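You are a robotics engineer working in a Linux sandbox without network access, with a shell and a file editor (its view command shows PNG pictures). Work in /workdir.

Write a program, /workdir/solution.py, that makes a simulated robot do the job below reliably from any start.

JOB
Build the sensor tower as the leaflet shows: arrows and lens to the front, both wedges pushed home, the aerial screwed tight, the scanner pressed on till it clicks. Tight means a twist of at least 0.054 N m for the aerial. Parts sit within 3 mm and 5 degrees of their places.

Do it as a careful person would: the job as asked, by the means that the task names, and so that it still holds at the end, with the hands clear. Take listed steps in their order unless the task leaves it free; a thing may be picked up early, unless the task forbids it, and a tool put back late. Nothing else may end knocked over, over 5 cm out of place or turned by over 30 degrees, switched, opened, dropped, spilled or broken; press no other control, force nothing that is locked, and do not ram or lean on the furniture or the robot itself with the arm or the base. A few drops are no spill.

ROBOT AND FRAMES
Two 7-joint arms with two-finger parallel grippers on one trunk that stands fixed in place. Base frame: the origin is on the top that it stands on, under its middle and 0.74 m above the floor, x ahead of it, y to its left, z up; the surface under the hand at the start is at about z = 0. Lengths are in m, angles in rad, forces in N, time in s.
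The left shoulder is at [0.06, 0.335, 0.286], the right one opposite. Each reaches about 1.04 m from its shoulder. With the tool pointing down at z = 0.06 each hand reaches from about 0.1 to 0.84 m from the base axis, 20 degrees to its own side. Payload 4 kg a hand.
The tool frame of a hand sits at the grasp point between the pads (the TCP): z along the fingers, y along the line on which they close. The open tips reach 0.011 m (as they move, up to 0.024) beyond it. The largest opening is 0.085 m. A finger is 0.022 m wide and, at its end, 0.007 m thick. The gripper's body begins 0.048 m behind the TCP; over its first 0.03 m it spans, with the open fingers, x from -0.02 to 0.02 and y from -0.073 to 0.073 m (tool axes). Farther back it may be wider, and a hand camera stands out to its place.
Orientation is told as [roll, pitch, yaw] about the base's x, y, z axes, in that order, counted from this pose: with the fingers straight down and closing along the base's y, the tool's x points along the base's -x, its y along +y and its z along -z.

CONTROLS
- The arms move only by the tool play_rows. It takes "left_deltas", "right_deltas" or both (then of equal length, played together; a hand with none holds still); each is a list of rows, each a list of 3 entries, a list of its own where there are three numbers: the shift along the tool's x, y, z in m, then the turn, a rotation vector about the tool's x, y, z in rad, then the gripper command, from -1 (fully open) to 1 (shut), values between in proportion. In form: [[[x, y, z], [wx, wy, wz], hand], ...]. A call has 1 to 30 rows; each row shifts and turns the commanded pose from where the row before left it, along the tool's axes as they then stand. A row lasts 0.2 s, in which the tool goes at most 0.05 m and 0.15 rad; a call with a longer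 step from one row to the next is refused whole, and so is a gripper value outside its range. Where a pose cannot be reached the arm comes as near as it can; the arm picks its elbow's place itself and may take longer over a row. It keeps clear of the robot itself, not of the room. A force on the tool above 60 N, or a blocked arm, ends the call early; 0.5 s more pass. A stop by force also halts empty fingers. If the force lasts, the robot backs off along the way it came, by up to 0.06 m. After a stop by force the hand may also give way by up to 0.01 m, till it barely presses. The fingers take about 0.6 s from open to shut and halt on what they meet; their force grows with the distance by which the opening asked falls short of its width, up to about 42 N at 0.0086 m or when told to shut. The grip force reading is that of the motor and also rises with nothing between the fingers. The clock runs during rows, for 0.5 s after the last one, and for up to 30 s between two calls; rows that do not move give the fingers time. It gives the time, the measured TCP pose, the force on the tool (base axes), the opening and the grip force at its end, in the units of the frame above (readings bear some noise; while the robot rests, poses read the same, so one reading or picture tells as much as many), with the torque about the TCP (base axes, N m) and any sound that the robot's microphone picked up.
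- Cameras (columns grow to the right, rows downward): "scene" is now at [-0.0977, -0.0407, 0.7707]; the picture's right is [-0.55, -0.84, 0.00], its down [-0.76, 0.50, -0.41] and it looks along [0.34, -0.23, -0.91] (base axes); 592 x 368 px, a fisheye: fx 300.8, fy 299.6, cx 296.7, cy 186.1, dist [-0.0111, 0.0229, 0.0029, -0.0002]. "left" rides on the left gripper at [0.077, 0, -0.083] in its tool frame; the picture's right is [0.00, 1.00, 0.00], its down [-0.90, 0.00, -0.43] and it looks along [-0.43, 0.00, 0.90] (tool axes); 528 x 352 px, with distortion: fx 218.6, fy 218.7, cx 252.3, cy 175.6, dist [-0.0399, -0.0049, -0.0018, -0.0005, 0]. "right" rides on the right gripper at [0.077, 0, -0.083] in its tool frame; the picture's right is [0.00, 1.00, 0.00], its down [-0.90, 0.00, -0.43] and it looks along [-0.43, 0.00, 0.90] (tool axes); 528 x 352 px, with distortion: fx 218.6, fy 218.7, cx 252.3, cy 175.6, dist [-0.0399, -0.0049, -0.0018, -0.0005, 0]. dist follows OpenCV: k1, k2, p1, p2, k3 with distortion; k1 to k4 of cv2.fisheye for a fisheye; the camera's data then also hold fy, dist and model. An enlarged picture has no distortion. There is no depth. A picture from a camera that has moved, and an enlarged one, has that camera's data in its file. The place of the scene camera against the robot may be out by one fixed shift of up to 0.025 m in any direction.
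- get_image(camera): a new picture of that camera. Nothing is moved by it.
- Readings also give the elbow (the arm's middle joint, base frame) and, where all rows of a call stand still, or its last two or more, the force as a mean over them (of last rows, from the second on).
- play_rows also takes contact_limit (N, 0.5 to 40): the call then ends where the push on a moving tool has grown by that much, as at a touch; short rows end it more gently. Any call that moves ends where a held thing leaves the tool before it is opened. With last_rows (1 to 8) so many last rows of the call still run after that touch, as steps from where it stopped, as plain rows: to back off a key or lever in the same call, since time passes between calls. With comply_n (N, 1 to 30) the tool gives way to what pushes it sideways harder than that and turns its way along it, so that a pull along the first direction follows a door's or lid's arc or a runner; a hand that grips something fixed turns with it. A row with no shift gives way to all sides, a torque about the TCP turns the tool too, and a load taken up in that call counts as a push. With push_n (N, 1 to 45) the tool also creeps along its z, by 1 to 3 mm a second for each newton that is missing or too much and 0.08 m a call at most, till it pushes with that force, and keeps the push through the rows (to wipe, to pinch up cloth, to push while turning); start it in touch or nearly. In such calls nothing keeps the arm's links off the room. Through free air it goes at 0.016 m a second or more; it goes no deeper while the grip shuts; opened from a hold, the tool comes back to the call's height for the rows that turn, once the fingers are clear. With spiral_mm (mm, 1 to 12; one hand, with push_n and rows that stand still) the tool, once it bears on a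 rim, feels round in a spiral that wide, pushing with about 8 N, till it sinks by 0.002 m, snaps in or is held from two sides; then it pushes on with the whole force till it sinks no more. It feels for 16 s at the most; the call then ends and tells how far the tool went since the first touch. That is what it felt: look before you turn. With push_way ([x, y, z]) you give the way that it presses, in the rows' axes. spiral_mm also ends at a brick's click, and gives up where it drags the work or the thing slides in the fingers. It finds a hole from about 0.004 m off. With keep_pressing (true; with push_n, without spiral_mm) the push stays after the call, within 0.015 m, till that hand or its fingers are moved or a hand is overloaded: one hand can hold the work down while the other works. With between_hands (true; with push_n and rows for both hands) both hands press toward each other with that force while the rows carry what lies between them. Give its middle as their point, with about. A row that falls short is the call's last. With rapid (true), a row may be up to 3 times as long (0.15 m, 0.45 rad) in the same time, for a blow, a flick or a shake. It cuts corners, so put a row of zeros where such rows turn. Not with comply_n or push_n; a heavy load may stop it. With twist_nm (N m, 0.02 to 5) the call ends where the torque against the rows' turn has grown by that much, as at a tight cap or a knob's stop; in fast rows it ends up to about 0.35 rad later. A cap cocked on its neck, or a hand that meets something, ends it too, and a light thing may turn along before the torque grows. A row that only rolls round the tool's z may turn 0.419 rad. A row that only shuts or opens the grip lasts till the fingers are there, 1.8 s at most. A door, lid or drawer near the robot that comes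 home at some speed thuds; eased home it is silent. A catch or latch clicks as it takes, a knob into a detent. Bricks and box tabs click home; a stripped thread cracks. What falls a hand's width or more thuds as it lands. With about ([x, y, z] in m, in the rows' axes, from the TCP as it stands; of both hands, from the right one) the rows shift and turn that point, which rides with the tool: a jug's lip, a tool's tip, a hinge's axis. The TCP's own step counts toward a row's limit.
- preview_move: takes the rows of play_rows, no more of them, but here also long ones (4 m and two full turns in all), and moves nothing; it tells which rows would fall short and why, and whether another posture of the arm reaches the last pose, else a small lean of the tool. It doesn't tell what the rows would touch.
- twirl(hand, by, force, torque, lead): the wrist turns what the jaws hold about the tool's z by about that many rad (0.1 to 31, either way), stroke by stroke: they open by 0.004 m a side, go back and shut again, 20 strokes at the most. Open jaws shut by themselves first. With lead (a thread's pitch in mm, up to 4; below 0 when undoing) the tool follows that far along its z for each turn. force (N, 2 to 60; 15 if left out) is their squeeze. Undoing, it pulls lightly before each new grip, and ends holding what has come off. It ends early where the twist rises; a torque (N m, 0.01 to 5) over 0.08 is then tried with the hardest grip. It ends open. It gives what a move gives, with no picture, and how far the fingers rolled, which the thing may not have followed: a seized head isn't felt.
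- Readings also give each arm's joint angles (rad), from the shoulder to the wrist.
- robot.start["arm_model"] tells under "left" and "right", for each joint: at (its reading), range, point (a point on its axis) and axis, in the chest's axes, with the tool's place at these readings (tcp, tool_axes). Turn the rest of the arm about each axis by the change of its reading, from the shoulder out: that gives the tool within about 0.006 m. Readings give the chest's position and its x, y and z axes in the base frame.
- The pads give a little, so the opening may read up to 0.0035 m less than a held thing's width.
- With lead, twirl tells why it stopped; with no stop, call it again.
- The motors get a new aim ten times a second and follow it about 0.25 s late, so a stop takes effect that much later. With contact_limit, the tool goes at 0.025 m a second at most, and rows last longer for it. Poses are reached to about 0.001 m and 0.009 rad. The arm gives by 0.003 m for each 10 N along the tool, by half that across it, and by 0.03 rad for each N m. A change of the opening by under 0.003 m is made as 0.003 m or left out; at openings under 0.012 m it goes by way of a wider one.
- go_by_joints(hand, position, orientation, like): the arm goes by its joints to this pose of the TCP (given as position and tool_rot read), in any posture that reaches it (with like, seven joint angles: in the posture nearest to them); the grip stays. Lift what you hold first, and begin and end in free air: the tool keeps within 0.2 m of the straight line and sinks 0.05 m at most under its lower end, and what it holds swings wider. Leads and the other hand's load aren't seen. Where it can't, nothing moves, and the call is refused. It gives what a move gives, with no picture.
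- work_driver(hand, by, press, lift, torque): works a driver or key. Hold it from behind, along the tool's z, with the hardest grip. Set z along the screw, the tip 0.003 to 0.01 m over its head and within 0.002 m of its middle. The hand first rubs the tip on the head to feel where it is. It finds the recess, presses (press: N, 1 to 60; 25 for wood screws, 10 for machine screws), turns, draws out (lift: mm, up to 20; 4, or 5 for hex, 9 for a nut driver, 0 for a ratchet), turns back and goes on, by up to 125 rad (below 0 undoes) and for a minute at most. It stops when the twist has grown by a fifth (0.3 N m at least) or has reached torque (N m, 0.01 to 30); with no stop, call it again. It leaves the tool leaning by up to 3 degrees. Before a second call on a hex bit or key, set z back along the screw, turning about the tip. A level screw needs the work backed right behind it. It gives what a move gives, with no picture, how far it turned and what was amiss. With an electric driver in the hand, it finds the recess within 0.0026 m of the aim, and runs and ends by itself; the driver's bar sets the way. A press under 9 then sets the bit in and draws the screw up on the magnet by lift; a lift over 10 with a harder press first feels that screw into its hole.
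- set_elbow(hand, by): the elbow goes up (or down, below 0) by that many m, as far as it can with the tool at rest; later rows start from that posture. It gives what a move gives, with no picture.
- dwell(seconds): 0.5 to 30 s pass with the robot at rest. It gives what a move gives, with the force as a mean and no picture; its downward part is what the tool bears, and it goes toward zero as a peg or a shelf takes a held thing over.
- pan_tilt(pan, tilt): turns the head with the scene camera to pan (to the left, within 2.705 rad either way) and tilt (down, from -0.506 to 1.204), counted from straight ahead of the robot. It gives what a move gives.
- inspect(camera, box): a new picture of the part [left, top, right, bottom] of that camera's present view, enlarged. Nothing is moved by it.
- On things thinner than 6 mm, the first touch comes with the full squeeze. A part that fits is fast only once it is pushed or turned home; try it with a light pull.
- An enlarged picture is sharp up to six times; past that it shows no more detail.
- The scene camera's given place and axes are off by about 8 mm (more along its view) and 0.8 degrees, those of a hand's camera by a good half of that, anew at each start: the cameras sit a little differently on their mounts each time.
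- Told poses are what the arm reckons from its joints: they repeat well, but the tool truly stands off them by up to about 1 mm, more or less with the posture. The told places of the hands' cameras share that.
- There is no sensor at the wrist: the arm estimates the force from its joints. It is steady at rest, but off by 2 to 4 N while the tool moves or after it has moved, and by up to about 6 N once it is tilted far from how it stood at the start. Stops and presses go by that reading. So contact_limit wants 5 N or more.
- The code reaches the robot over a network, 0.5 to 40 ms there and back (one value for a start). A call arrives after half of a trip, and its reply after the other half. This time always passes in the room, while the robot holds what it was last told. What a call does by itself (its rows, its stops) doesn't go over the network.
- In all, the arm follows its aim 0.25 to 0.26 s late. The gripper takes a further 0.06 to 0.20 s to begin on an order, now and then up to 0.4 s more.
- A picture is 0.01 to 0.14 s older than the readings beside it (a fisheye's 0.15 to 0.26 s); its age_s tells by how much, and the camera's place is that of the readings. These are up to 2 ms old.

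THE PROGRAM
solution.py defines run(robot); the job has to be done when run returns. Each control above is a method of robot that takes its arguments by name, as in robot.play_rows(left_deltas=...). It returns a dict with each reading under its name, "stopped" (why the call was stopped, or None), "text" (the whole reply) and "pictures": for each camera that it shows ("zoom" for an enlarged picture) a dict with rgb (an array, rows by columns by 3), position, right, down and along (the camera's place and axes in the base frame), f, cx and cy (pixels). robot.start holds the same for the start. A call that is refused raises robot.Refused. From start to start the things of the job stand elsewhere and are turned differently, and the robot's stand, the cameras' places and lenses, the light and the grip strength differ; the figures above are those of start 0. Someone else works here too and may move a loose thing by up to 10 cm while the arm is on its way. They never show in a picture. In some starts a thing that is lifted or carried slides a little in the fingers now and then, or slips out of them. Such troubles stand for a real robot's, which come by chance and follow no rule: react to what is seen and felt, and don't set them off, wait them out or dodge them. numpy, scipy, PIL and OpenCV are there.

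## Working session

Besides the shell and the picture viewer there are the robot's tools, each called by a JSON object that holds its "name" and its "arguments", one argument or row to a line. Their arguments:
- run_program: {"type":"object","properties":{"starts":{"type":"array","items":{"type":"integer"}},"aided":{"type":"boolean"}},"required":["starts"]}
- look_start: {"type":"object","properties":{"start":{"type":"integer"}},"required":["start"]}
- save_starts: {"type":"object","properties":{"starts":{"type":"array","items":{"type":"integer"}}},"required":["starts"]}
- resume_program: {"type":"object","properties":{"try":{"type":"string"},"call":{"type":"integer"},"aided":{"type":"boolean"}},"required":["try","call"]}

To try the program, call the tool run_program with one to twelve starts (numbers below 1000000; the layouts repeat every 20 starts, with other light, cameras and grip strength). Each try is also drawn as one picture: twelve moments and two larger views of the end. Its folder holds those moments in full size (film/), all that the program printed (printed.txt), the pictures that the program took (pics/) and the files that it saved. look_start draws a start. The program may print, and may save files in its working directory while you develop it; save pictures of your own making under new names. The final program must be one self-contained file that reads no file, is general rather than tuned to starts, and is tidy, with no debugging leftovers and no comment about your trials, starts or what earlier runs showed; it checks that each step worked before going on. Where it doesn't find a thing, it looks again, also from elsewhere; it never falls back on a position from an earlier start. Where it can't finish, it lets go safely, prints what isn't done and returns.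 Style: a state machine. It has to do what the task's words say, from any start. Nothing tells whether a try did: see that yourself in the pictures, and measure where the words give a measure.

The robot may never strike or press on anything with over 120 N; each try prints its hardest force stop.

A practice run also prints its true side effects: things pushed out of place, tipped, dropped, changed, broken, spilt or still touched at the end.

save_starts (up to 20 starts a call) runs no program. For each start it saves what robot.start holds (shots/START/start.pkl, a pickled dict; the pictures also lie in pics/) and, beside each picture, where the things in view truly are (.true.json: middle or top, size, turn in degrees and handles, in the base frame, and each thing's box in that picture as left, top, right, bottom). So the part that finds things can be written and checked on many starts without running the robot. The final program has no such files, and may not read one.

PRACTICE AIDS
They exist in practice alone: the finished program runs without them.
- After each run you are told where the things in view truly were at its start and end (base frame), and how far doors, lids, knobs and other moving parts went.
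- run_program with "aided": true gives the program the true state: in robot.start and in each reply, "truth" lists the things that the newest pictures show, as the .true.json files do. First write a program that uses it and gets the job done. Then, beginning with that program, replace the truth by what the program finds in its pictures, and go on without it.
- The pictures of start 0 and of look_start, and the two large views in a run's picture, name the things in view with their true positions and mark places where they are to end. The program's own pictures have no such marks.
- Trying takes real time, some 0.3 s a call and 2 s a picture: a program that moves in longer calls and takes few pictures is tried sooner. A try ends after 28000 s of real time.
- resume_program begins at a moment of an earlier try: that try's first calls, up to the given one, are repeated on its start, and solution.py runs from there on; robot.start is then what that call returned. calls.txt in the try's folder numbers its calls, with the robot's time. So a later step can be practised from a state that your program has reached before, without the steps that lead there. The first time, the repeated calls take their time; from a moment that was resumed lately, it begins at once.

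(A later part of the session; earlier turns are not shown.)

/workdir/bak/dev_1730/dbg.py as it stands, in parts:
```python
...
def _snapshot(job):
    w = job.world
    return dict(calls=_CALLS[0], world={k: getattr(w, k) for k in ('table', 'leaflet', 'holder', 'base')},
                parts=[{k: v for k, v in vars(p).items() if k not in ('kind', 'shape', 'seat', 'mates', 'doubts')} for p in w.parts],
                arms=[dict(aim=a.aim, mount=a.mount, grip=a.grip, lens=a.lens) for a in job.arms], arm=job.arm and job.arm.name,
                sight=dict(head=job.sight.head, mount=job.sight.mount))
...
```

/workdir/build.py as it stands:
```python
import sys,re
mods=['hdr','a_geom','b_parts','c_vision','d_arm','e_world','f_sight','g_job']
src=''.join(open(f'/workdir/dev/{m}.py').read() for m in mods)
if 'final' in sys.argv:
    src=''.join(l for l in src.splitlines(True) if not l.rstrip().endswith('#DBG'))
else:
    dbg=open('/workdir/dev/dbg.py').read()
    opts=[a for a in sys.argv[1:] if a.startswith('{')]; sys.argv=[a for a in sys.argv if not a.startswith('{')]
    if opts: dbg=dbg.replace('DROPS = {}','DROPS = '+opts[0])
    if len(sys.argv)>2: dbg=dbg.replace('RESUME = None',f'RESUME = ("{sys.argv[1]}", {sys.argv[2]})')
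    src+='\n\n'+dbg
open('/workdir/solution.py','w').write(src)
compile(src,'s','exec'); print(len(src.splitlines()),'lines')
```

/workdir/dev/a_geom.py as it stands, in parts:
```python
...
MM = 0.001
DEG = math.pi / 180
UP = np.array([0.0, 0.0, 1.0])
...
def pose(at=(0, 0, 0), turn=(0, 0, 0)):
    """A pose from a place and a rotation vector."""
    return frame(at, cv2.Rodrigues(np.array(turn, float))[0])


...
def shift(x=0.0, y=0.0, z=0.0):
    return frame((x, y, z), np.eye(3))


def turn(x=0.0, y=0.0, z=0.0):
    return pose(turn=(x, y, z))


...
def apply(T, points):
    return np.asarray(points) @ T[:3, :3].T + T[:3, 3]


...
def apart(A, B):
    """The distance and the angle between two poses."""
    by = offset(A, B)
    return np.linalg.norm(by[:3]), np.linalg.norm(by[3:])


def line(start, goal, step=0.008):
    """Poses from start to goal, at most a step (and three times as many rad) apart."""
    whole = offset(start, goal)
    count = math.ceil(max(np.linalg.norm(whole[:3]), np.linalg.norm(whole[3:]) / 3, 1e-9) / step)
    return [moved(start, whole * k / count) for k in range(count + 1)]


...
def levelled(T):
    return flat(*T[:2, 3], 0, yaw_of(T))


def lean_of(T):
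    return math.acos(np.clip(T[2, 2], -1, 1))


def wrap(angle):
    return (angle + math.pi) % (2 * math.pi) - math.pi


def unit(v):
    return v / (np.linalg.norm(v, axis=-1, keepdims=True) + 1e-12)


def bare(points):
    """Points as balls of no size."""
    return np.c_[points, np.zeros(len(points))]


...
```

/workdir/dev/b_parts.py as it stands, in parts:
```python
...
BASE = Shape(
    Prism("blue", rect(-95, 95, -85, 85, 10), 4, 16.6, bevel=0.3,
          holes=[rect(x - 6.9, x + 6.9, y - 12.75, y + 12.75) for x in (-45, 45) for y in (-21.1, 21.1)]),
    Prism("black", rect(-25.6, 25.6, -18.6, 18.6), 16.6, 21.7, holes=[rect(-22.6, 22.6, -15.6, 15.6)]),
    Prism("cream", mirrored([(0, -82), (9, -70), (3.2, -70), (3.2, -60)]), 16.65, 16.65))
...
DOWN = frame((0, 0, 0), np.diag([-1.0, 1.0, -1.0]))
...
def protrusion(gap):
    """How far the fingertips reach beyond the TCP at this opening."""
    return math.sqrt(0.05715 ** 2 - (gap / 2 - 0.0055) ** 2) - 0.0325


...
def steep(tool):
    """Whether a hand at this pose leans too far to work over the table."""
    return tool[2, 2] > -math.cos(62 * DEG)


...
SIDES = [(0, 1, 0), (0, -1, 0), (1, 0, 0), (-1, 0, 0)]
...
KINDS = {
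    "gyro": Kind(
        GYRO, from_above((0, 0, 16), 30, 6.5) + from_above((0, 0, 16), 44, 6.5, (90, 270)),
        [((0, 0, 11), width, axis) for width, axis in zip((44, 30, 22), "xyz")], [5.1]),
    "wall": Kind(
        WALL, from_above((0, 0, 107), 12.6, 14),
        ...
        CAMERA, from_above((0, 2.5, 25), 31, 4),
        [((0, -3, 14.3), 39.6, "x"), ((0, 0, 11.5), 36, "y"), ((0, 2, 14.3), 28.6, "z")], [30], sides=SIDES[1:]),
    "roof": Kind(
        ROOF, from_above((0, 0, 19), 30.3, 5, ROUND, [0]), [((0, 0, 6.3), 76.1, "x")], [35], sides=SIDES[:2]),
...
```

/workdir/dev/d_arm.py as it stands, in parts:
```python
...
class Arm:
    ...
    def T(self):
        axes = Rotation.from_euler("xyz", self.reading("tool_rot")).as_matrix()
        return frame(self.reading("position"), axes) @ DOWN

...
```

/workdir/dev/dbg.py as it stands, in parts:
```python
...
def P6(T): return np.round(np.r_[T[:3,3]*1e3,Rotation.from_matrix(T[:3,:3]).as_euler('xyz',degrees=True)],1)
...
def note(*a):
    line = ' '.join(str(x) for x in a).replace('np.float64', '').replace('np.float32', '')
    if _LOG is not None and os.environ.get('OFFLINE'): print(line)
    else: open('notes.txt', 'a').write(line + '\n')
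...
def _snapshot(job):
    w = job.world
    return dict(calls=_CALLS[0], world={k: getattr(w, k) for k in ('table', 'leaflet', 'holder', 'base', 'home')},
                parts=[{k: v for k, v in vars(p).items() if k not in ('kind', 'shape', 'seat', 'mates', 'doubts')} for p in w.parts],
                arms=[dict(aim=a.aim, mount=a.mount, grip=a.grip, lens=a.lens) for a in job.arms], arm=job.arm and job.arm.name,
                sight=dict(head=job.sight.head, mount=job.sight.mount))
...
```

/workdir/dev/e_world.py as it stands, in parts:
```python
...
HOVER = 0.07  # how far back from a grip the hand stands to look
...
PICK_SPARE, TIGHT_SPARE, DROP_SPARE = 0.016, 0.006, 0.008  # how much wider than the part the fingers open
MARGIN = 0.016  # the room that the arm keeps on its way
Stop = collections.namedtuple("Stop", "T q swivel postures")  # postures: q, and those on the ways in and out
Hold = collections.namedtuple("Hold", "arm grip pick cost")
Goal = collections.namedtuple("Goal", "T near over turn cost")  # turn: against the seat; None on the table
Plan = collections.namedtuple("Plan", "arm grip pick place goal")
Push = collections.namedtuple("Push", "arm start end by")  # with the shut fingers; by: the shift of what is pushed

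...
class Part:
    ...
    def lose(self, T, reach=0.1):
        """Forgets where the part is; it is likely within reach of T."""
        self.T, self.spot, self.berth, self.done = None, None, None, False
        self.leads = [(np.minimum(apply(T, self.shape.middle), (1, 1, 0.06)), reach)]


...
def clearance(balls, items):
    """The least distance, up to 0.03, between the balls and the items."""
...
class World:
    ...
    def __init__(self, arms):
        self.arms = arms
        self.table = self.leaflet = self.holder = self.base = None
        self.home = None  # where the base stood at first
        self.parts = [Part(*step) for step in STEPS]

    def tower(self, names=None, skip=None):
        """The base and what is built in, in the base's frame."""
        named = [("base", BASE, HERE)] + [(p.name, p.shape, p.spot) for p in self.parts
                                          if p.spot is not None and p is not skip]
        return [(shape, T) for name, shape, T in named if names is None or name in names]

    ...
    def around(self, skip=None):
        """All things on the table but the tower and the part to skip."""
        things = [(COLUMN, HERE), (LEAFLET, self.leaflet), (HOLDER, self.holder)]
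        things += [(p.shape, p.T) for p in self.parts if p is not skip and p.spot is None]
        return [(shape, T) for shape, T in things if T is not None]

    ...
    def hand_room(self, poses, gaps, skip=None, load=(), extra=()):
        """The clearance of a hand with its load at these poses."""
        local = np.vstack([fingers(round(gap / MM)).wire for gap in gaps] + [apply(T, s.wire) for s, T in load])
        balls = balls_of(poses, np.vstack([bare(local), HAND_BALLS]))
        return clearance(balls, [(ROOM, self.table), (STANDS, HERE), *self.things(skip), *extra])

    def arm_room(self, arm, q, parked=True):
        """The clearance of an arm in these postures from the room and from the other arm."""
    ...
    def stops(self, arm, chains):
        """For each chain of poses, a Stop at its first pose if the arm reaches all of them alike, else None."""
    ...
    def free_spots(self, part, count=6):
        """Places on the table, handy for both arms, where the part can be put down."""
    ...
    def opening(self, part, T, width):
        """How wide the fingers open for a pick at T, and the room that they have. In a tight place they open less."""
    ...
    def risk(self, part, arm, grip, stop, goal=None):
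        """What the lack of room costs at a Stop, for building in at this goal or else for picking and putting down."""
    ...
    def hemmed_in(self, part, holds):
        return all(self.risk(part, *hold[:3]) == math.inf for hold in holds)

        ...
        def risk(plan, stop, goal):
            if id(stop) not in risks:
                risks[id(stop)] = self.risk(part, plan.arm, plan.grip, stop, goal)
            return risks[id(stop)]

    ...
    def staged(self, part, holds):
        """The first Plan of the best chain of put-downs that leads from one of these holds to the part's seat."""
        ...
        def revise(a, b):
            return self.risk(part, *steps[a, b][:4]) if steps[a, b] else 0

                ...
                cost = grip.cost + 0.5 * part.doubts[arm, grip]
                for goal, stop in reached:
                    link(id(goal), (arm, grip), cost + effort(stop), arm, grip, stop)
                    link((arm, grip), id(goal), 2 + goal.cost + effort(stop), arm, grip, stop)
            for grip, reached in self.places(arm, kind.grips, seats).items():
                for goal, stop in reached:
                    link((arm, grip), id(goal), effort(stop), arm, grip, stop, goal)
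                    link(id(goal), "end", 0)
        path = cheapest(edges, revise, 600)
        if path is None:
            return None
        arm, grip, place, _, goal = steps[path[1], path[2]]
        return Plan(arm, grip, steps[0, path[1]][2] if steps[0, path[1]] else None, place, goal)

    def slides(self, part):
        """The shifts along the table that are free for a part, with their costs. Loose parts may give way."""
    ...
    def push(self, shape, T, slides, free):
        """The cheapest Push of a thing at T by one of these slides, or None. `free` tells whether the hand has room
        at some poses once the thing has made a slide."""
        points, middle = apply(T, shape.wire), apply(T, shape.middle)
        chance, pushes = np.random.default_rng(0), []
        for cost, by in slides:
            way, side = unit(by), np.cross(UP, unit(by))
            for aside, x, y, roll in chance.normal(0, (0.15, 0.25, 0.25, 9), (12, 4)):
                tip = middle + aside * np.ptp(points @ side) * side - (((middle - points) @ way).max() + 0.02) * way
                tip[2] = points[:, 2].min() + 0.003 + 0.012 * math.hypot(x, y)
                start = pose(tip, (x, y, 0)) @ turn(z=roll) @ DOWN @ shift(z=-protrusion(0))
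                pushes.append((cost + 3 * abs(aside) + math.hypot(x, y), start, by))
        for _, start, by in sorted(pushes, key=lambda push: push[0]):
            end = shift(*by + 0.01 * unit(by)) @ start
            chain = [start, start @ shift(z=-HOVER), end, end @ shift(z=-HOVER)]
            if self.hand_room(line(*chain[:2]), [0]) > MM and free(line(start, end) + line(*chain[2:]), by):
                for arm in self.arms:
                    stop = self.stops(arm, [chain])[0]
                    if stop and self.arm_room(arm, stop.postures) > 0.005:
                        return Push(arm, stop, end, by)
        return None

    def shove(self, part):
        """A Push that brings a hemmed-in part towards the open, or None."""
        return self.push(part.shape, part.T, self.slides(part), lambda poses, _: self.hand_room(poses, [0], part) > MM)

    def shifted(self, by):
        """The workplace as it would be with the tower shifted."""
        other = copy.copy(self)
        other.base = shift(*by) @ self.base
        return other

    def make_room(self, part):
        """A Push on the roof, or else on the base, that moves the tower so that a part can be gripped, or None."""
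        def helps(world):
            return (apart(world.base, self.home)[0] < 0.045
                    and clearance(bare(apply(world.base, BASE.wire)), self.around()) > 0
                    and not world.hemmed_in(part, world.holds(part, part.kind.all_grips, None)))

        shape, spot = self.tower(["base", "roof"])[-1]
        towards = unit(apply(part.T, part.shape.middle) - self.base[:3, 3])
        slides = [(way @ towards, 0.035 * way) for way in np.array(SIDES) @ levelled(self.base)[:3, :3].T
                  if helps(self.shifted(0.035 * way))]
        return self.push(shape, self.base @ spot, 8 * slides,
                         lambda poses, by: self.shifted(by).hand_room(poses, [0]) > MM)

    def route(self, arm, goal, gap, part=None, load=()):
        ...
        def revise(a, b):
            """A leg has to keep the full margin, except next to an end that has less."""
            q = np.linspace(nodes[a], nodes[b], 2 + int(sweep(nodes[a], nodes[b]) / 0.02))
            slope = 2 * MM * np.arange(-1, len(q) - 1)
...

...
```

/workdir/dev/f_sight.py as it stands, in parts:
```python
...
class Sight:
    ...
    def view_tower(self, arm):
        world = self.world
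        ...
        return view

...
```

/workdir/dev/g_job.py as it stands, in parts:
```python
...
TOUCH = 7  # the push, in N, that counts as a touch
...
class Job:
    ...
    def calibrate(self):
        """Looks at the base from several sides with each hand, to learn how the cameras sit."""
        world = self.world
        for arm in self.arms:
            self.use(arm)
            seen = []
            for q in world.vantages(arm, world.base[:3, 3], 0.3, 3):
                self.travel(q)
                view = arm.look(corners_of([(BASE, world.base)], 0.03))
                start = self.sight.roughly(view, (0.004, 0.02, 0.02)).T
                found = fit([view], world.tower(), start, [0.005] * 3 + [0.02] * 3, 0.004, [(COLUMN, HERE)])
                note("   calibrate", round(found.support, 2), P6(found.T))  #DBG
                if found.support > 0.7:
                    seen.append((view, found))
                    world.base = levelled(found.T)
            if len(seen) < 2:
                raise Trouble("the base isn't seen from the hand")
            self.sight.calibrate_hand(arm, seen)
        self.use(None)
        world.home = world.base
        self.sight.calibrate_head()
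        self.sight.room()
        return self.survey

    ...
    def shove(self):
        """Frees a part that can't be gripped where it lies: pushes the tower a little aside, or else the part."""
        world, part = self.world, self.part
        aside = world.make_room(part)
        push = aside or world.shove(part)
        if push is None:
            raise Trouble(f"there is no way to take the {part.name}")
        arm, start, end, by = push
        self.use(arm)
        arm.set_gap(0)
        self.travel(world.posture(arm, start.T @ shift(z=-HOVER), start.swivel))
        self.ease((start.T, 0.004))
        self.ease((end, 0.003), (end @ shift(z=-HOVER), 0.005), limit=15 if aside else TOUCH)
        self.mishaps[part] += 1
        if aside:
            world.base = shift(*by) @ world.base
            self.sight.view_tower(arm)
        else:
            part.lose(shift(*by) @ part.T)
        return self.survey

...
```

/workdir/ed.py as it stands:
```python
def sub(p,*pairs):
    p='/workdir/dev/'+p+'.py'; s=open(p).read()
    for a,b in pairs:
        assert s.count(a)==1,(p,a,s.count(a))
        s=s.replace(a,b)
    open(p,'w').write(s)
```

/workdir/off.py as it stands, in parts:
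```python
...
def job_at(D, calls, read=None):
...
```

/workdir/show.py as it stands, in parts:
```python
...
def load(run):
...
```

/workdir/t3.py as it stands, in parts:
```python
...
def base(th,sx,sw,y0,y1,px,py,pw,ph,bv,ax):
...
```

View /workdir/runs/045_start213/film.png

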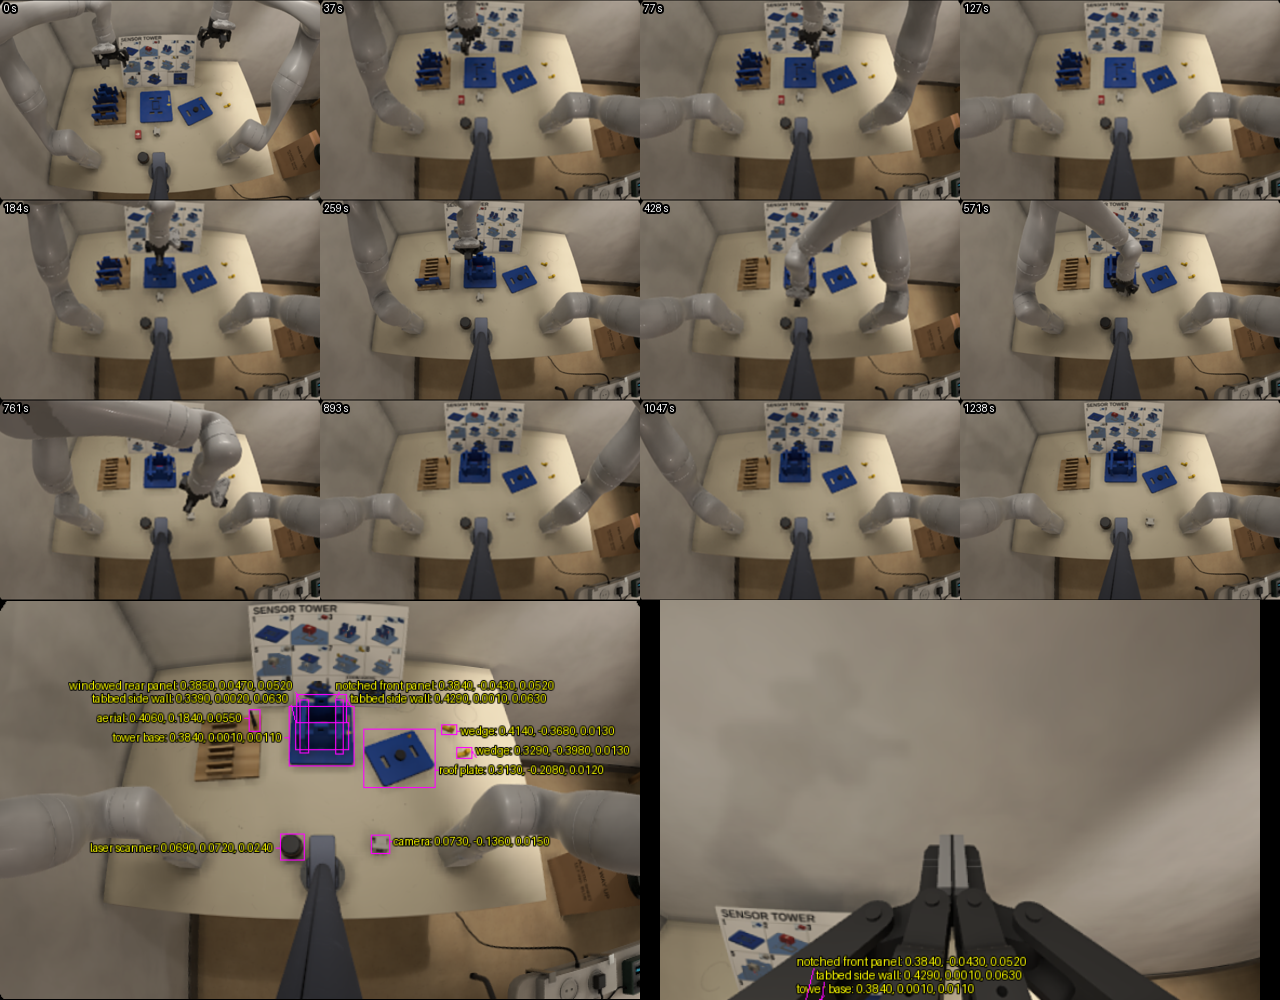

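```bash
cd /workdir && cat > t62.py <<'EOF'
exec(open('off.py').read())
import time
D=load(sys.argv[1]); job=job_at(D,int(sys.argv[2])); w=job.world
part=next(p for p in w.parts if not p.done); print(part.name,P6(part.T),'spots',[np.round(s,2) for s,_ in w.free_spots(part)])
holds=w.holds(part,part.kind.all_grips,job.arm)
ok=[h for h in holds if w.risk(part,*h[:3])<math.inf]
print(len(part.kind.all_grips),'grips',len(holds),'holds',len(ok),'free')
for h in ok[:12]: print('  ',h.arm.name,round(h.grip.width*1000),np.round(h.grip.touch*1000),'z in part',np.round(h.grip.T[:3,2],2),'lean',round(lean_of(h.pick.T@DOWN)/DEG))
_c=cheapest
def cheapest(edges,revise,tries):
    n=[0]
    def r(a,b): n[0]+=1; return revise(a,b)
    t=time.time(); p=_c(edges,r,int(sys.argv[3]) if len(sys.argv)>3 else tries); print('cheapest',len(edges),'edges',n[0],'revised',p,round(time.time()-t,1),'s'); return p
t=time.time(); plan=w.staged(part,holds); print(plan and (plan.arm.name,P6(plan.goal.T)),time.time()-t)
EOF
python t62.py 045_start213 399; python t62.py 045_start213 399 6000; python t62.py 045_start213 357; grep -n -E "^== (choose|shove|set_down|give_up)|^!!|found" runs/045_start211/notes.txt | sed -n '/right wedge/,$p' | head -30 | cut -c1-160
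```

```text
camera [  99.7 -140.4   29.4  180.     0.    89.6] spots [array([ 0.16, -0.08]), array([ 0.1 , -0.14]), array([0.16, 0.16]), array([0.19, 0.07]), array([ 0.43, -0.14]), array([ 0.16, -0.2 ])]
158 grips 44 holds 22 free
   left 40 [ 0. -3. 14.] z in part [-0.   -0.87  0.5 ] lean 60
   left 40 [ 0. -3. 14.] z in part [-0.   -0.71  0.71] lean 45
   left 40 [ 0. -3. 14.] z in part [-0.   -0.71  0.71] lean 45
   left 40 [ 0. -3. 14.] z in part [-0.   -0.5   0.87] lean 30
   left 40 [ 0. -3. 14.] z in part [-0.   -0.5   0.87] lean 30
   left 40 [ 0. -3. 14.] z in part [-0.   -0.26  0.97] lean 15
   left 40 [ 0. -3. 14.] z in part [-0.   -0.26  0.97] lean 15
   left 40 [ 0. -3. 14.] z in part [-0. -0.  1.] lean 0
   left 40 [ 0. -3. 14.] z in part [-0. -0.  1.] lean 0
   left 40 [ 0. -3. 14.] z in part [0.   0.26 0.97] lean 15
   left 40 [ 0. -3. 14.] z in part [0.   0.26 0.97] lean 15
   left 36 [ 0.  0. 12.] z in part [-0.5   0.    0.87] lean 30
cheapest 31694 edges 95 revised None 1.6 s
None 8.515838146209717
camera [  99.7 -140.4   29.4  180.     0.    89.6] spots [array([ 0.16, -0.08]), array([ 0.1 , -0.14]), array([0.16, 0.16]), array([0.19, 0.07]), array([ 0.43, -0.14]), array([ 0.16, -0.2 ])]
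158 grips 44 holds 22 free
   left 40 [ 0. -3. 14.] z in part [-0.   -0.87  0.5 ] lean 60
   left 40 [ 0. -3. 14.] z in part [-0.   -0.71  0.71] lean 45
   left 40 [ 0. -3. 14.] z in part [-0.   -0.71  0.71] lean 45
   left 40 [ 0. -3. 14.] z in part [-0.   -0.5   0.87] lean 30
   left 40 [ 0. -3. 14.] z in part [-0.   -0.5   0.87] lean 30
   left 40 [ 0. -3. 14.] z in part [-0.   -0.26  0.97] lean 15
   left 40 [ 0. -3. 14.] z in part [-0.   -0.26  0.97] lean 15
   left 40 [ 0. -3. 14.] z in part [-0. -0.  1.] lean 0
   left 40 [ 0. -3. 14.] z in part [-0. -0.  1.] lean 0
   left 40 [ 0. -3. 14.] z in part [0.   0.26 0.97] lean 15
   left 40 [ 0. -3. 14.] z in part [0.   0.26 0.97] lean 15
   left 36 [ 0.  0. 12.] z in part [-0.5   0.    0.87] lean 30
cheapest 31694 edges 95 revised None 1.6 s
None 8.467464208602905
camera [213.4  -7.3  12.4  64.5  -0.3  69.7] spots [array([ 0.16, -0.08]), array([ 0.1 , -0.14]), array([0.16, 0.16]), array([0.19, 0.07]), array([ 0.43, -0.14]), array([ 0.16, -0.2 ])]
158 grips 47 holds 14 free
   left 40 [ 0. -3. 14.] z in part [-0.   -0.87 -0.5 ] lean 4
   left 40 [ 0. -3. 14.] z in part [-0.   -0.87 -0.5 ] lean 4
   left 40 [ 0. -3. 14.] z in part [-0.   -0.97 -0.26] lean 11
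   left 40 [ 0. -3. 14.] z in part [-0.   -0.97 -0.26] lean 11
   left 40 [ 0. -3. 14.] z in part [-0. -1. -0.] lean 26
   left 29 [ 0.  2. 14.] z in part [-0. -1.  0.] lean 26
   left 29 [ 0.  2. 14.] z in part [-0. -1.  0.] lean 26
   right 40 [ 0. -3. 14.] z in part [-0.   -0.87 -0.5 ] lean 4
   right 40 [ 0. -3. 14.] z in part [-0.   -0.87 -0.5 ] lean 4
   right 40 [ 0. -3. 14.] z in part [-0.   -0.97 -0.26] lean 11
   right 40 [ 0. -3. 14.] z in part [-0.   -0.97 -0.26] lean 11
   right 40 [ 0. -3. 14.] z in part [-0. -1. -0.] lean 26
cheapest 31976 edges 109 revised [0, 72, 24, 254, 465, 1] 1.9 s
('left', array([ 100., -140.,    0.,    0.,    0.,  -90.])) 8.91932463645935
946:== set_down right wedge call 496 t=951.5
955:== choose right wedge call 500 t=961.6
999:!! INDUCED drop of the right wedge in lower
1021:== choose right wedge call 533 t=1008.5
1042:   found [410.  26.   6.] 92 truth [([0.412, 0.026, 0.006], 90), ([0.248, 0.021, 0.112], 0)]
1069:   found [411.  26.   8.] 90 truth [([0.412, 0.026, 0.006], 90), ([0.248, 0.021, 0.112], 0)]
1070:== choose right wedge call 569 t=1078.6
1094:== choose left wedge call 589 t=1125.5
1095:== shove right wedge call 589 t=1125.5
1096:!! there is no way to take the right wedge
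1116:== choose right wedge call 601 t=1164.5
1137:   found [411.  26.   7.] 91 truth [([0.412, 0.026, 0.006], 90), ([0.248, 0.021, 0.112], 0)]
1164:   found [411.  26.   8.] 90 truth [([0.412, 0.026, 0.006], 90), ([0.248, 0.021, 0.112], 0)]
1165:== choose right wedge call 637 t=1233.7
1189:== choose left wedge call 657 t=1281.1
1190:== shove right wedge call 657 t=1281.1
1191:!! there is no way to take the right wedge
1211:== choose right wedge call 669 t=1319.1
1232:   found [411.  26.   7.] 91 truth [([0.412, 0.026, 0.006], 90), ([0.248, 0.021, 0.112], 0)]
1259:   found [411.  26.   7.] 90 truth [([0.412, 0.026, 0.006], 90), ([0.248, 0.021, 0.112], 0)]
1260:== choose right wedge call 705 t=1388.3
1284:== choose left wedge call 725 t=1433.8
1285:== shove right wedge call 725 t=1433.8
1286:!! there is no way to take the right wedge
1306:== choose right wedge call 737 t=1472.5
1327:   found [411.  26.   7.] 91 truth [([0.412, 0.026, 0.006], 90), ([0.248, 0.021, 0.112], 0)]
1354:   found [411.  26.   8.] 90 truth [([0.412, 0.026, 0.006], 90), ([0.248, 0.021, 0.112], 0)]
1355:== choose right wedge call 773 t=1542.8
1379:== choose left wedge call 793 t=1588.4
1380:== shove right wedge call 793 t=1588.4
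```

```bash
cd /workdir && cat > t63.py <<'EOF'
exec(open('off.py').read())
import time
D=load(sys.argv[1]); job=job_at(D,int(sys.argv[2])); w=job.world
part=next(p for p in w.parts if not p.done); print(part.name,P6(part.T),'base',P6(w.base),'leaflet',P6(w.leaflet))
holds=w.holds(part,part.kind.all_grips,job.arm); print(len(holds),'holds; hemmed',w.hemmed_in(part,holds))
t=time.time(); S=list(w.slides(part)); print(len(S),'slides',round(time.time()-t,1),collections.Counter(round(math.degrees(math.atan2(b[1],b[0]))) for _,b in S))
for d in (0.035,0.06,0.09):
  for way in np.array(SIDES) @ levelled(w.base)[:3, :3].T:
    o=w.shifted(d*way); print(d,np.round(way,1),round(clearance(bare(apply(o.base, BASE.wire)), w.around()),3),'hemmed',o.hemmed_in(part,o.holds(part,part.kind.all_grips,None)))
EOF
python t63.py 045_start211 589; python show.py 045_start211 $(grep -E "view (left|right)" runs/045_start211/notes.txt | sed 's/ *#//' | awk '$1>533 && $1<570 {printf "%s:- ", $1}' | cut -d' ' -f1-4)
```

```text
right wedge [397.9  25.7   7.7  90.    0.   92.8] base [295.1  21.4   0.2   0.2  -0.   -0.2] leaflet [530.4  -3.2   0.    0.    0.  -89.1]
36 holds; hemmed True
194 slides 0.2 Counter({88: 27, 92: 27, -92: 27, -88: 27, -84: 15, 84: 11, 96: 11, -80: 8, 80: 6, -96: 6, -76: 5, 76: 4, -100: 3, -72: 3, 68: 2, 72: 2, 100: 2, -68: 2, 60: 1, 64: 1, 104: 1, -104: 1, -64: 1, -60: 1})
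0.035 [0. 1. 0.] 0.007 hemmed True
0.035 [-0. -1.  0.] 0.007 hemmed True
0.035 [ 1. -0.  0.] 0.002 hemmed True
0.035 [-1.  0.  0.] 0.03 hemmed True
0.06 [0. 1. 0.] 0.005 hemmed True
0.06 [-0. -1.  0.] 0.007 hemmed True
0.06 [ 1. -0.  0.] -0.011 hemmed True
0.06 [-1.  0.  0.] 0.025 hemmed False
0.09 [0. 1. 0.] -0.005 hemmed True
0.09 [-0. -1.  0.] 0.009 hemmed False
0.09 [ 1. -0.  0.] -0.017 hemmed True
0.09 [-1.  0.  0.] -0.005 hemmed False
```

View /workdir/m.png

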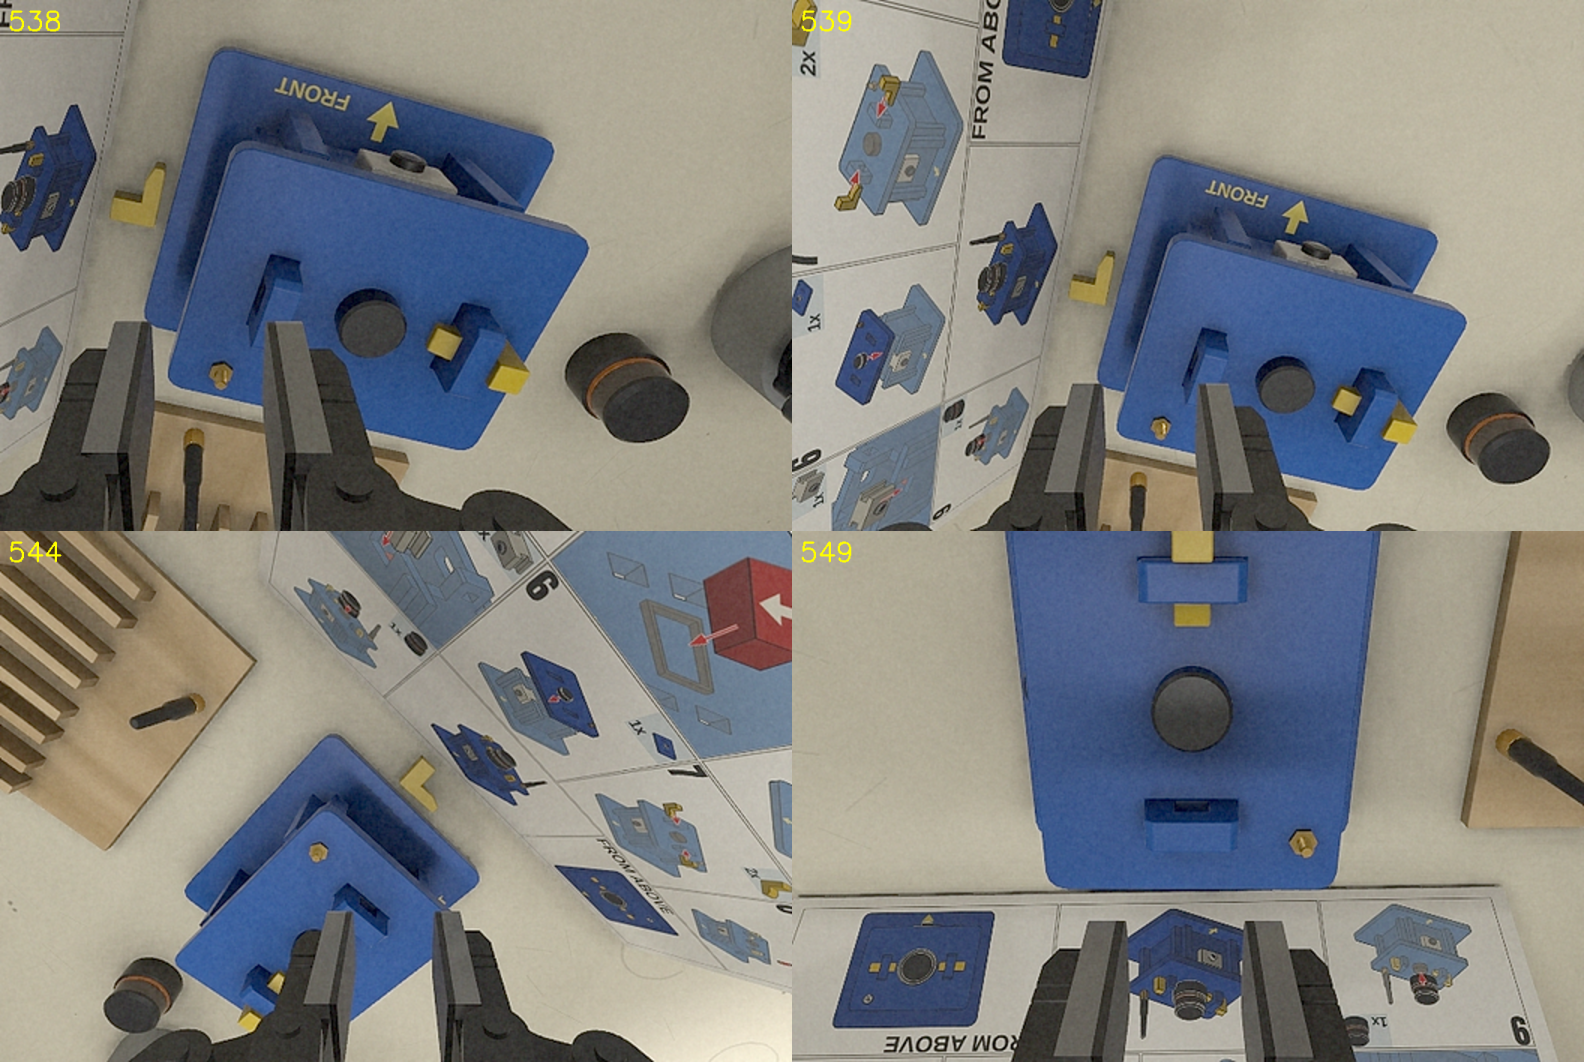

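```bash
cd /workdir && cat > t64.py <<'EOF'
exec(open('off.py').read())
import time
D=load(sys.argv[1]); job=job_at(D,int(sys.argv[2])); w=job.world
part=next(p for p in w.parts if not p.done); shape,T=part.shape,part.T
points, middle = apply(T, shape.wire), apply(T, shape.middle)
rng=np.random.default_rng(1); C=collections.Counter(); t=time.time()
for by in ([0,-.05,0],[0,-.13,0],[0,.05,0],[0,.1,0]):
  by=np.array(by); way, side = unit(by), np.cross(UP, unit(by)); n=0
  for aside,x,y,roll in rng.normal(0,(0.15,float(sys.argv[3]),float(sys.argv[3]),9),(1500,4)):
    if math.hypot(x,y)>1.1: continue
    tip = middle + aside * np.ptp(points @ side) * side - (((middle - points) @ way).max() + 0.02) * way
    tip[2] = points[:, 2].min() + 0.003 + 0.012 * math.hypot(x, y)
    start = pose(tip, (x, y, 0)) @ turn(z=roll) @ DOWN @ shift(z=-protrusion(0))
    end = shift(*by + 0.01 * unit(by)) @ start
    chain = [start, start @ shift(z=-HOVER), end, end @ shift(z=-HOVER)]
    k=tuple(by)
    if not w.hand_room([start],[0])>MM: C[k,'start']+=1; continue
    if not w.hand_room(line(*chain[:2]), [0]) > MM: C[k,'in']+=1; continue
    if not w.hand_room(line(start, end) + line(*chain[2:]),[0],part)>MM: C[k,'way']+=1; continue
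    r=[(a.name,w.arm_room(a,s.postures)) for a in w.arms for s in w.stops(a,[chain]) if s]
    if not r: C[k,'reach']+=1; continue
    if max(x for _,x in r)<.005: C[k,'links']+=1; continue
    C[k,'ok']+=1; n+=1
    if n<5: print(by,round(aside,2),round(x/DEG),round(y/DEG),round(wrap(roll)/DEG),r,'tipz',round(tip[2],4),round(w.hand_room(line(start,end),[0],part),4))
print(sorted(C.items()),time.time()-t)
EOF
python t64.py 045_start211 589 0.5 | sed 's/np.float64//g'
```

```text
[ 0.   -0.05  0.  ] 0.18 19 7 -35 [('left', 0.03), ('right', 0.03)] tipz 0.0087 0.0023
[((((0.0), (-0.13), (0.0)), 'in'), 3), ((((0.0), (-0.13), (0.0)), 'start'), 1325), ((((0.0), (-0.13), (0.0)), 'way'), 45), ((((0.0), (-0.05), (0.0)), 'in'), 5), ((((0.0), (-0.05), (0.0)), 'ok'), 1), ((((0.0), (-0.05), (0.0)), 'start'), 1316), ((((0.0), (-0.05), (0.0)), 'way'), 41), ((((0.0), (0.05), (0.0)), 'in'), 1), ((((0.0), (0.05), (0.0)), 'start'), 1326), ((((0.0), (0.05), (0.0)), 'way'), 32), ((((0.0), (0.1), (0.0)), 'start'), 1348), ((((0.0), (0.1), (0.0)), 'way'), 28)] 8.025454998016357
```

```bash
cd /workdir && python - <<'EOF'
exec(open('ed.py').read())
sub('e_world', ('''    def make_room(self, part):
        """A Push on the roof, or else on the base, that moves the tower so that a part can be gripped, or None."""
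        def helps(world):
            return (apart(world.base, self.home)[0] < 0.045
                    and clearance(bare(apply(world.base, BASE.wire)), self.around()) > 0
                    and not world.hemmed_in(part, world.holds(part, part.kind.all_grips, None)))

        shape, spot = self.tower(["base", "roof"])[-1]
        towards = unit(apply(part.T, part.shape.middle) - self.base[:3, 3])
        slides = [(way @ towards, 0.035 * way) for way in np.array(SIDES) @ levelled(self.base)[:3, :3].T
                  if helps(self.shifted(0.035 * way))]
        return self.push(shape, self.base @ spot, 8 * slides,
                         lambda poses, by: self.shifted(by).hand_room(poses, [0]) > MM)
''','''    def push_tower(self, slides):
        """A Push on the roof, or else on the base, by one of these slides, or None."""
        shape, spot = self.tower(["base", "roof"])[-1]
        return self.push(shape, self.base @ spot, 16 * slides,
                         lambda poses, by: self.shifted(by).hand_room(poses, [0]) > MM)

    def make_room(self, part, pushes):
        """The first of so many Pushes that move the tower away from a part that it hems in, or None."""
        def grippable(world):
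            return not world.hemmed_in(part, world.holds(part, part.kind.all_grips, None))

        def helps(world):
            return clearance(bare(apply(world.base, BASE.wire)), self.around()) > 0 and grippable(world)

        if grippable(self):
            return None
        towards = unit(apply(part.T, part.shape.middle) - self.base[:3, 3])
        ways = np.array(SIDES) @ levelled(self.base)[:3, :3].T
        return self.push_tower([(way @ towards, NUDGE * way) for way in ways
                                if helps(self.shifted(pushes * NUDGE * way))])
'''), ('''MARGIN = 0.016  # the room that the arm keeps on its way
''','''MARGIN = 0.016  # the room that the arm keeps on its way
NUDGE = 0.035  # how far the tower is pushed at a time
'''))
sub('g_job', ('''        aside = world.make_room(part)
        push = aside or world.shove(part)
''','''        aside = world.make_room(part, 1)
        own = None if aside else world.shove(part)
        aside = None if own else aside or world.make_room(part, 2)
        push = aside or own
'''))
sub('b_parts', ('''for width, axis in zip((44, 30, 22), "xyz")], [5.1]),''','''for width, axis in zip((44, 30, 22), "xyz")], [5.1], sides=[*SIDES, -UP]),'''),
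 ('''((0, 2, 14.3), 28.6, "z")], [30], sides=SIDES[1:]),''','''((0, 2, 14.3), 28.6, "z")], [30],
        sides=[*SIDES[1:], -UP]),'''))
EOF
python t62.py 045_start213 399 | tail -2; python - <<'EOF'
exec(open('/workdir/off.py').read())
D=load('045_start211'); job=job_at(D,589); w=job.world
part=next(p for p in w.parts if not p.done)
for n in (1,2):
    p=w.make_room(part,n); print(n,p and (p.arm.name,P6(p.start.T@DOWN),p.by))
EOF
python build.py 045_start211 589
```

```text
cheapest 40664 edges 829 revised None 15.3 s
None 24.93280053138733
1 None
2 ('left', array([ 400.6,   18.3,  116.1,  -13.2,   -1.2, -102.3]), array([-0.03,  0.  ,  0.  ]))
2424 lines
```

```bash
cd /workdir && cat > t65.py <<'EOF'
exec(open('off.py').read())
D=load('045_start213'); job=job_at(D,399); w=job.world
class W(World):
    def things(self,skip=None): return []
e=W(w.arms); e.table=w.table
for name in sys.argv[1:]:
    kind=KINDS[name]; part=next(p for p in w.parts if p.kind is kind)
    ups=[tuple(np.round(T[2,:3],1)+0) for T in kind.rests]
    ok={}
    for k,T in enumerate(kind.rests):
        P=shift(0.3,0)@T; c=collections.Counter()
        for g in kind.all_grips:
            if steep(P@g.T): continue
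            r=e.opening(part,P@g.T,g.width)[1]-0.5*MM; c[r>0]+=1
            if r>0: ok.setdefault(k,{})[g]=(round(lean_of(P@g.T@DOWN)/DEG),round(r/MM,1))
        print(name,[float(x) for x in ups[k]],dict(c))
    for a,b in itertools.combinations(ok,2):
        both=sorted({(round(g.width/MM),ok[a][g],ok[b][g]) for g in ok[a] if g in ok[b]})
        if both: print('   ',a,b,both[:6])
EOF
python t65.py camera | sed 's/np.float64//g; s/np.//g' | cut -c1-260; python t62.py 045_start213 399 6000 | tail -2
```

```text
camera [0.0, 0.0, 1.0] {True_: 46, False_: 4}
camera [0.0, -1.0, 0.0] {False_: 4, True_: 32}
camera [1.0, 0.0, 0.0] {True_: 34, False_: 4}
camera [-1.0, 0.0, 0.0] {True_: 34, False_: 4}
camera [0.0, 0.0, -1.0] {False_: 4, True_: 32}
    0 1 [(40, (30, (2.4)), (60, (8.0))), (40, (45, (2.1)), (45, (8.8))), (40, (60, (2.3)), (30, (10.8)))]
    0 2 [(31, (36, (15.8)), (54, (0.2))), (31, (36, (15.8)), (54, (9.0))), (36, (30, (2.2)), (60, (8.3))), (36, (45, (2.1)), (45, (3.3))), (36, (60, (2.3)), (30, (4.5)))]
    0 3 [(31, (36, (15.8)), (54, (0.2))), (31, (36, (15.8)), (54, (9.0))), (36, (30, (2.2)), (60, (8.3))), (36, (45, (2.1)), (45, (3.3))), (36, (60, (2.3)), (30, (4.5)))]
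    1 2 [(29, (30, (2.4)), (60, (5.8))), (29, (45, (2.4)), (45, (6.2))), (29, (60, (2.5)), (30, (7.0)))]
    1 3 [(29, (30, (2.4)), (60, (5.8))), (29, (45, (2.4)), (45, (6.2))), (29, (60, (2.5)), (30, (7.0)))]
    1 4 [(40, (30, (10.8)), (60, (2.3))), (40, (45, (8.8)), (45, (2.1))), (40, (60, (8.0)), (30, (2.4)))]
    2 4 [(36, (30, (6.1)), (60, (3.1))), (36, (45, (5.5)), (45, (2.8))), (36, (60, (5.8)), (30, (3.4)))]
    3 4 [(36, (30, (6.1)), (60, (3.1))), (36, (45, (5.5)), (45, (2.8))), (36, (60, (5.8)), (30, (3.4)))]
cheapest 40664 edges 2304 revised [0, 197, 44, 480, 222, 652, 362, 560, 552, 1] 42.5 s
('left', array([160. , -80. ,  28.6, 180. ,   0. , 150. ])) 52.68724536895752
```

```bash
cd /workdir && python - <<'EOF'
exec(open('ed.py').read())
sub('e_world', ('cheapest(edges, revise, 600)','cheapest(edges, revise, 5000)'))
EOF
python build.py 045_start211 589
```

```text
2424 lines
```

{"name": "resume_program", "arguments": {
  "try": "045_start211",
  "call": 589,
  "aided": true
}}

```text
start 211: the program ran to its end; ended at 1590 s after 185 calls; force stops 0; side effects: none; picture: runs/046_start211/film.png
truly, at the start (base frame, m): tower base middle [0.297, 0.022, 0.011], turned 0.0 degrees; gyro module middle [0.06, -0.128, 0.011], turned -153.0 degrees; tabbed side wall middle [0.312, 0.278, 0.07], turned -90.0 degrees; tabbed side wall middle [0.362, 0.278, 0.07], turned -90.0 degrees; notched front panel middle [0.212, 0.277, 0.047], turned -90.0 degrees; windowed rear panel middle [0.262, 0.277, 0.047], turned -90.0 degrees; camera middle [0.141, -0.029, 0.015], turned -141.0 degrees; roof plate middle [0.302, -0.22, 0.012], turned -100.0 degrees; wedge middle [0.147, -0.333, 0.013], turned -98.0 degrees; wedge middle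 [0.429, -0.26, 0.013], turned -80.0 degrees; laser scanner middle [0.09, 0.069, 0.024], turned -85.0 degrees; aerial middle [0.338, 0.186, 0.055], turned -90.0 degrees; leaflet middle [0.528, -0.005, 0.133], turned -89.0 degrees; panel holder middle [0.288, 0.262, 0.017], turned -90.0 degrees
truly, at the end (base frame, m): tower base middle [0.238, 0.023, 0.011], turned 0.0 degrees; tabbed side wall middle [0.283, 0.023, 0.063], turned -90.0 degrees; tabbed side wall middle [0.193, 0.023, 0.063], turned 91.0 degrees; notched front panel middle [0.238, -0.022, 0.052], turned -180.0 degrees; windowed rear panel middle [0.238, 0.068, 0.052], turned -180.0 degrees; camera middle [0.239, -0.027, 0.071], turned 1.0 degrees; roof plate middle [0.239, 0.023, 0.099], turned 1.0 degrees; wedge middle [0.286, 0.023, 0.112], turned 1.0 degrees; wedge middle [0.19, 0.022, 0.112], turned -179.0 degrees; laser scanner middle [0.239, 0.023, 0.123], turned -85.0 degrees; aerial middle [0.294, 0.069, 0.145], turned -87.0 degrees
The tower is built.
calls 774 cpu 49
```

```bash
cd /workdir && python - <<'EOF'
exec(open('ed.py').read())
sub('e_world', ('''Push = collections.namedtuple("Push", "arm start end by")  # with the shut fingers; by: the shift of what is pushed''',
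'''Push = collections.namedtuple("Push", "arm start end shape by")  # the shut fingers shift a shape by so much'''),
('''        self.home = None  # where the base stood at first
''',''),
('return Push(arm, stop, end, by)','return Push(arm, stop, end, shape, by)'),
('''    def push_tower(self, slides):
        """A Push on the roof, or else on the base, by one of these slides, or None."""
        shape, spot = self.tower(["base", "roof"])[-1]
        return self.push(shape, self.base @ spot, 16 * slides,
                         lambda poses, by: self.shifted(by).hand_room(poses, [0]) > MM)

''',''),
('''        """The first of so many Pushes that move the tower away from a part that it hems in, or None."""''',
 '''        """The first of so many Pushes on the roof, or else the base, that free a part from the tower, or None."""'''),
('''        towards = unit(apply(part.T, part.shape.middle) - self.base[:3, 3])
        ways = np.array(SIDES) @ levelled(self.base)[:3, :3].T
        return self.push_tower([(way @ towards, NUDGE * way) for way in ways
                                if helps(self.shifted(pushes * NUDGE * way))])
''','''        shape, spot = self.tower(["base", "roof"])[-1]
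        towards = unit(apply(part.T, part.shape.middle) - self.base[:3, 3])
        slides = [(way @ towards, NUDGE * way) for way in np.array(SIDES) @ levelled(self.base)[:3, :3].T
                  if helps(self.shifted(pushes * NUDGE * way))]
        return self.push(shape, self.base @ spot, 16 * slides,
                         lambda poses, by: self.shifted(by).hand_room(poses, [0]) > MM)
'''))
sub('g_job', ('''        aside = world.make_room(part, 1)
        own = None if aside else world.shove(part)
        aside = None if own else aside or world.make_room(part, 2)
        push = aside or own
''','''        push = world.make_room(part, 1) or world.shove(part) or world.make_room(part, 2) or world.make_room(part, 3)
'''), ('''        arm, start, end, by = push
''','''        arm, start, end, shape, by = push
'''), ('limit=15 if aside else TOUCH)','limit=TOUCH if shape is part.shape else 15)'),
('''        if aside:
            world.base = shift(*by) @ world.base
            self.sight.view_tower(arm)
        else:
            part.lose(shift(*by) @ part.T)
''','''        if shape is part.shape:
            part.lose(shift(*by) @ part.T)
        else:
            world.base = shift(*by) @ world.base
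            self.sight.view_tower(arm)
'''), ('''        world.home = world.base
''',''), ('pushes the tower a little aside, or else the part.','pushes it, or the tower, a little aside.'))
sub('dbg', ("('table', 'leaflet', 'holder', 'base', 'home')","('table', 'leaflet', 'holder', 'base')"))
EOF
grep -n "home" dev/[a-g]_*.py dev/dbg.py | cut -c1-140; python build.py 045_start213 399
```

```text
dev/g_job.py:380:        """Squeezes a wedge's head against its tab: that pushes it home without pushing the tower."""
dev/g_job.py:387:            raise Trouble(f"there is no way to push the {part.name} home")
dev/g_job.py:399:            raise Trouble(f"the {part.name} isn't home")
dev/dbg.py:113:    if job.world.home is None: job.world.home = job.world.base
2415 lines
```

{"name": "resume_program", "arguments": {
  "try": "045_start213",
  "call": 399,
  "aided": true
}}

```text
start 213: the program ran to its end; ended at 1552 s after 335 calls; force stops 0; side effects: none; picture: runs/047_start213/film.png
truly, at the start (base frame, m): tower base middle [0.351, 0.005, 0.011], turned 1.0 degrees; gyro module middle [0.189, 0.098, 0.011], turned 1.0 degrees; tabbed side wall middle [0.377, 0.275, 0.07], turned -87.0 degrees; tabbed side wall middle [0.426, 0.277, 0.07], turned -87.0 degrees; notched front panel middle [0.277, 0.27, 0.047], turned -87.0 degrees; windowed rear panel middle [0.327, 0.273, 0.047], turned -87.0 degrees; camera middle [0.201, 0.006, 0.015], turned 172.0 degrees; roof plate middle [0.313, -0.208, 0.012], turned -68.0 degrees; wedge middle [0.414, -0.368, 0.013], turned -117.0 degrees; wedge middle [0.329, -0.398, 0.013], turned -79.0 degrees; laser scanner middle [0.069, 0.072, 0.024], turned 180.0 degrees; aerial middle [0.406, 0.184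, 0.055], turned -87.0 degrees; panel holder middle [0.352, 0.259, 0.017], turned -87.0 degrees; leaflet middle [0.582, -0.019, 0.133], turned -91.0 degrees
truly, at the end (base frame, m): tower base middle [0.351, 0.006, 0.011], turned 1.0 degrees; gyro module middle [0.352, 0.006, 0.028], turned 1.0 degrees; tabbed side wall middle [0.397, 0.006, 0.063], turned -89.0 degrees; tabbed side wall middle [0.307, 0.005, 0.063], turned -89.0 degrees; notched front panel middle [0.352, -0.039, 0.052], turned -179.0 degrees; windowed rear panel middle [0.351, 0.051, 0.052], turned -179.0 degrees; camera middle [0.352, -0.045, 0.071], turned 0.0 degrees; roof plate middle [0.352, 0.005, 0.099], turned 1.0 degrees; wedge middle [0.304, 0.004, 0.112], turned -179.0 degrees; wedge middle [0.4, 0.006, 0.112], turned 0.0 degrees; laser scanner middle [0.352, 0.005, 0.123], turned 165.0 degrees; aerial middle [0.407, 0.052, 0.145], turned -117.0 degrees
lower: the hand was stopped: stopped in row 9 (right hand): the force on the tool changed by as much as was asked; the commanded pose now lies on the row's line, as far along as the tool got
The tower is built.
calls 734 cpu 150
```

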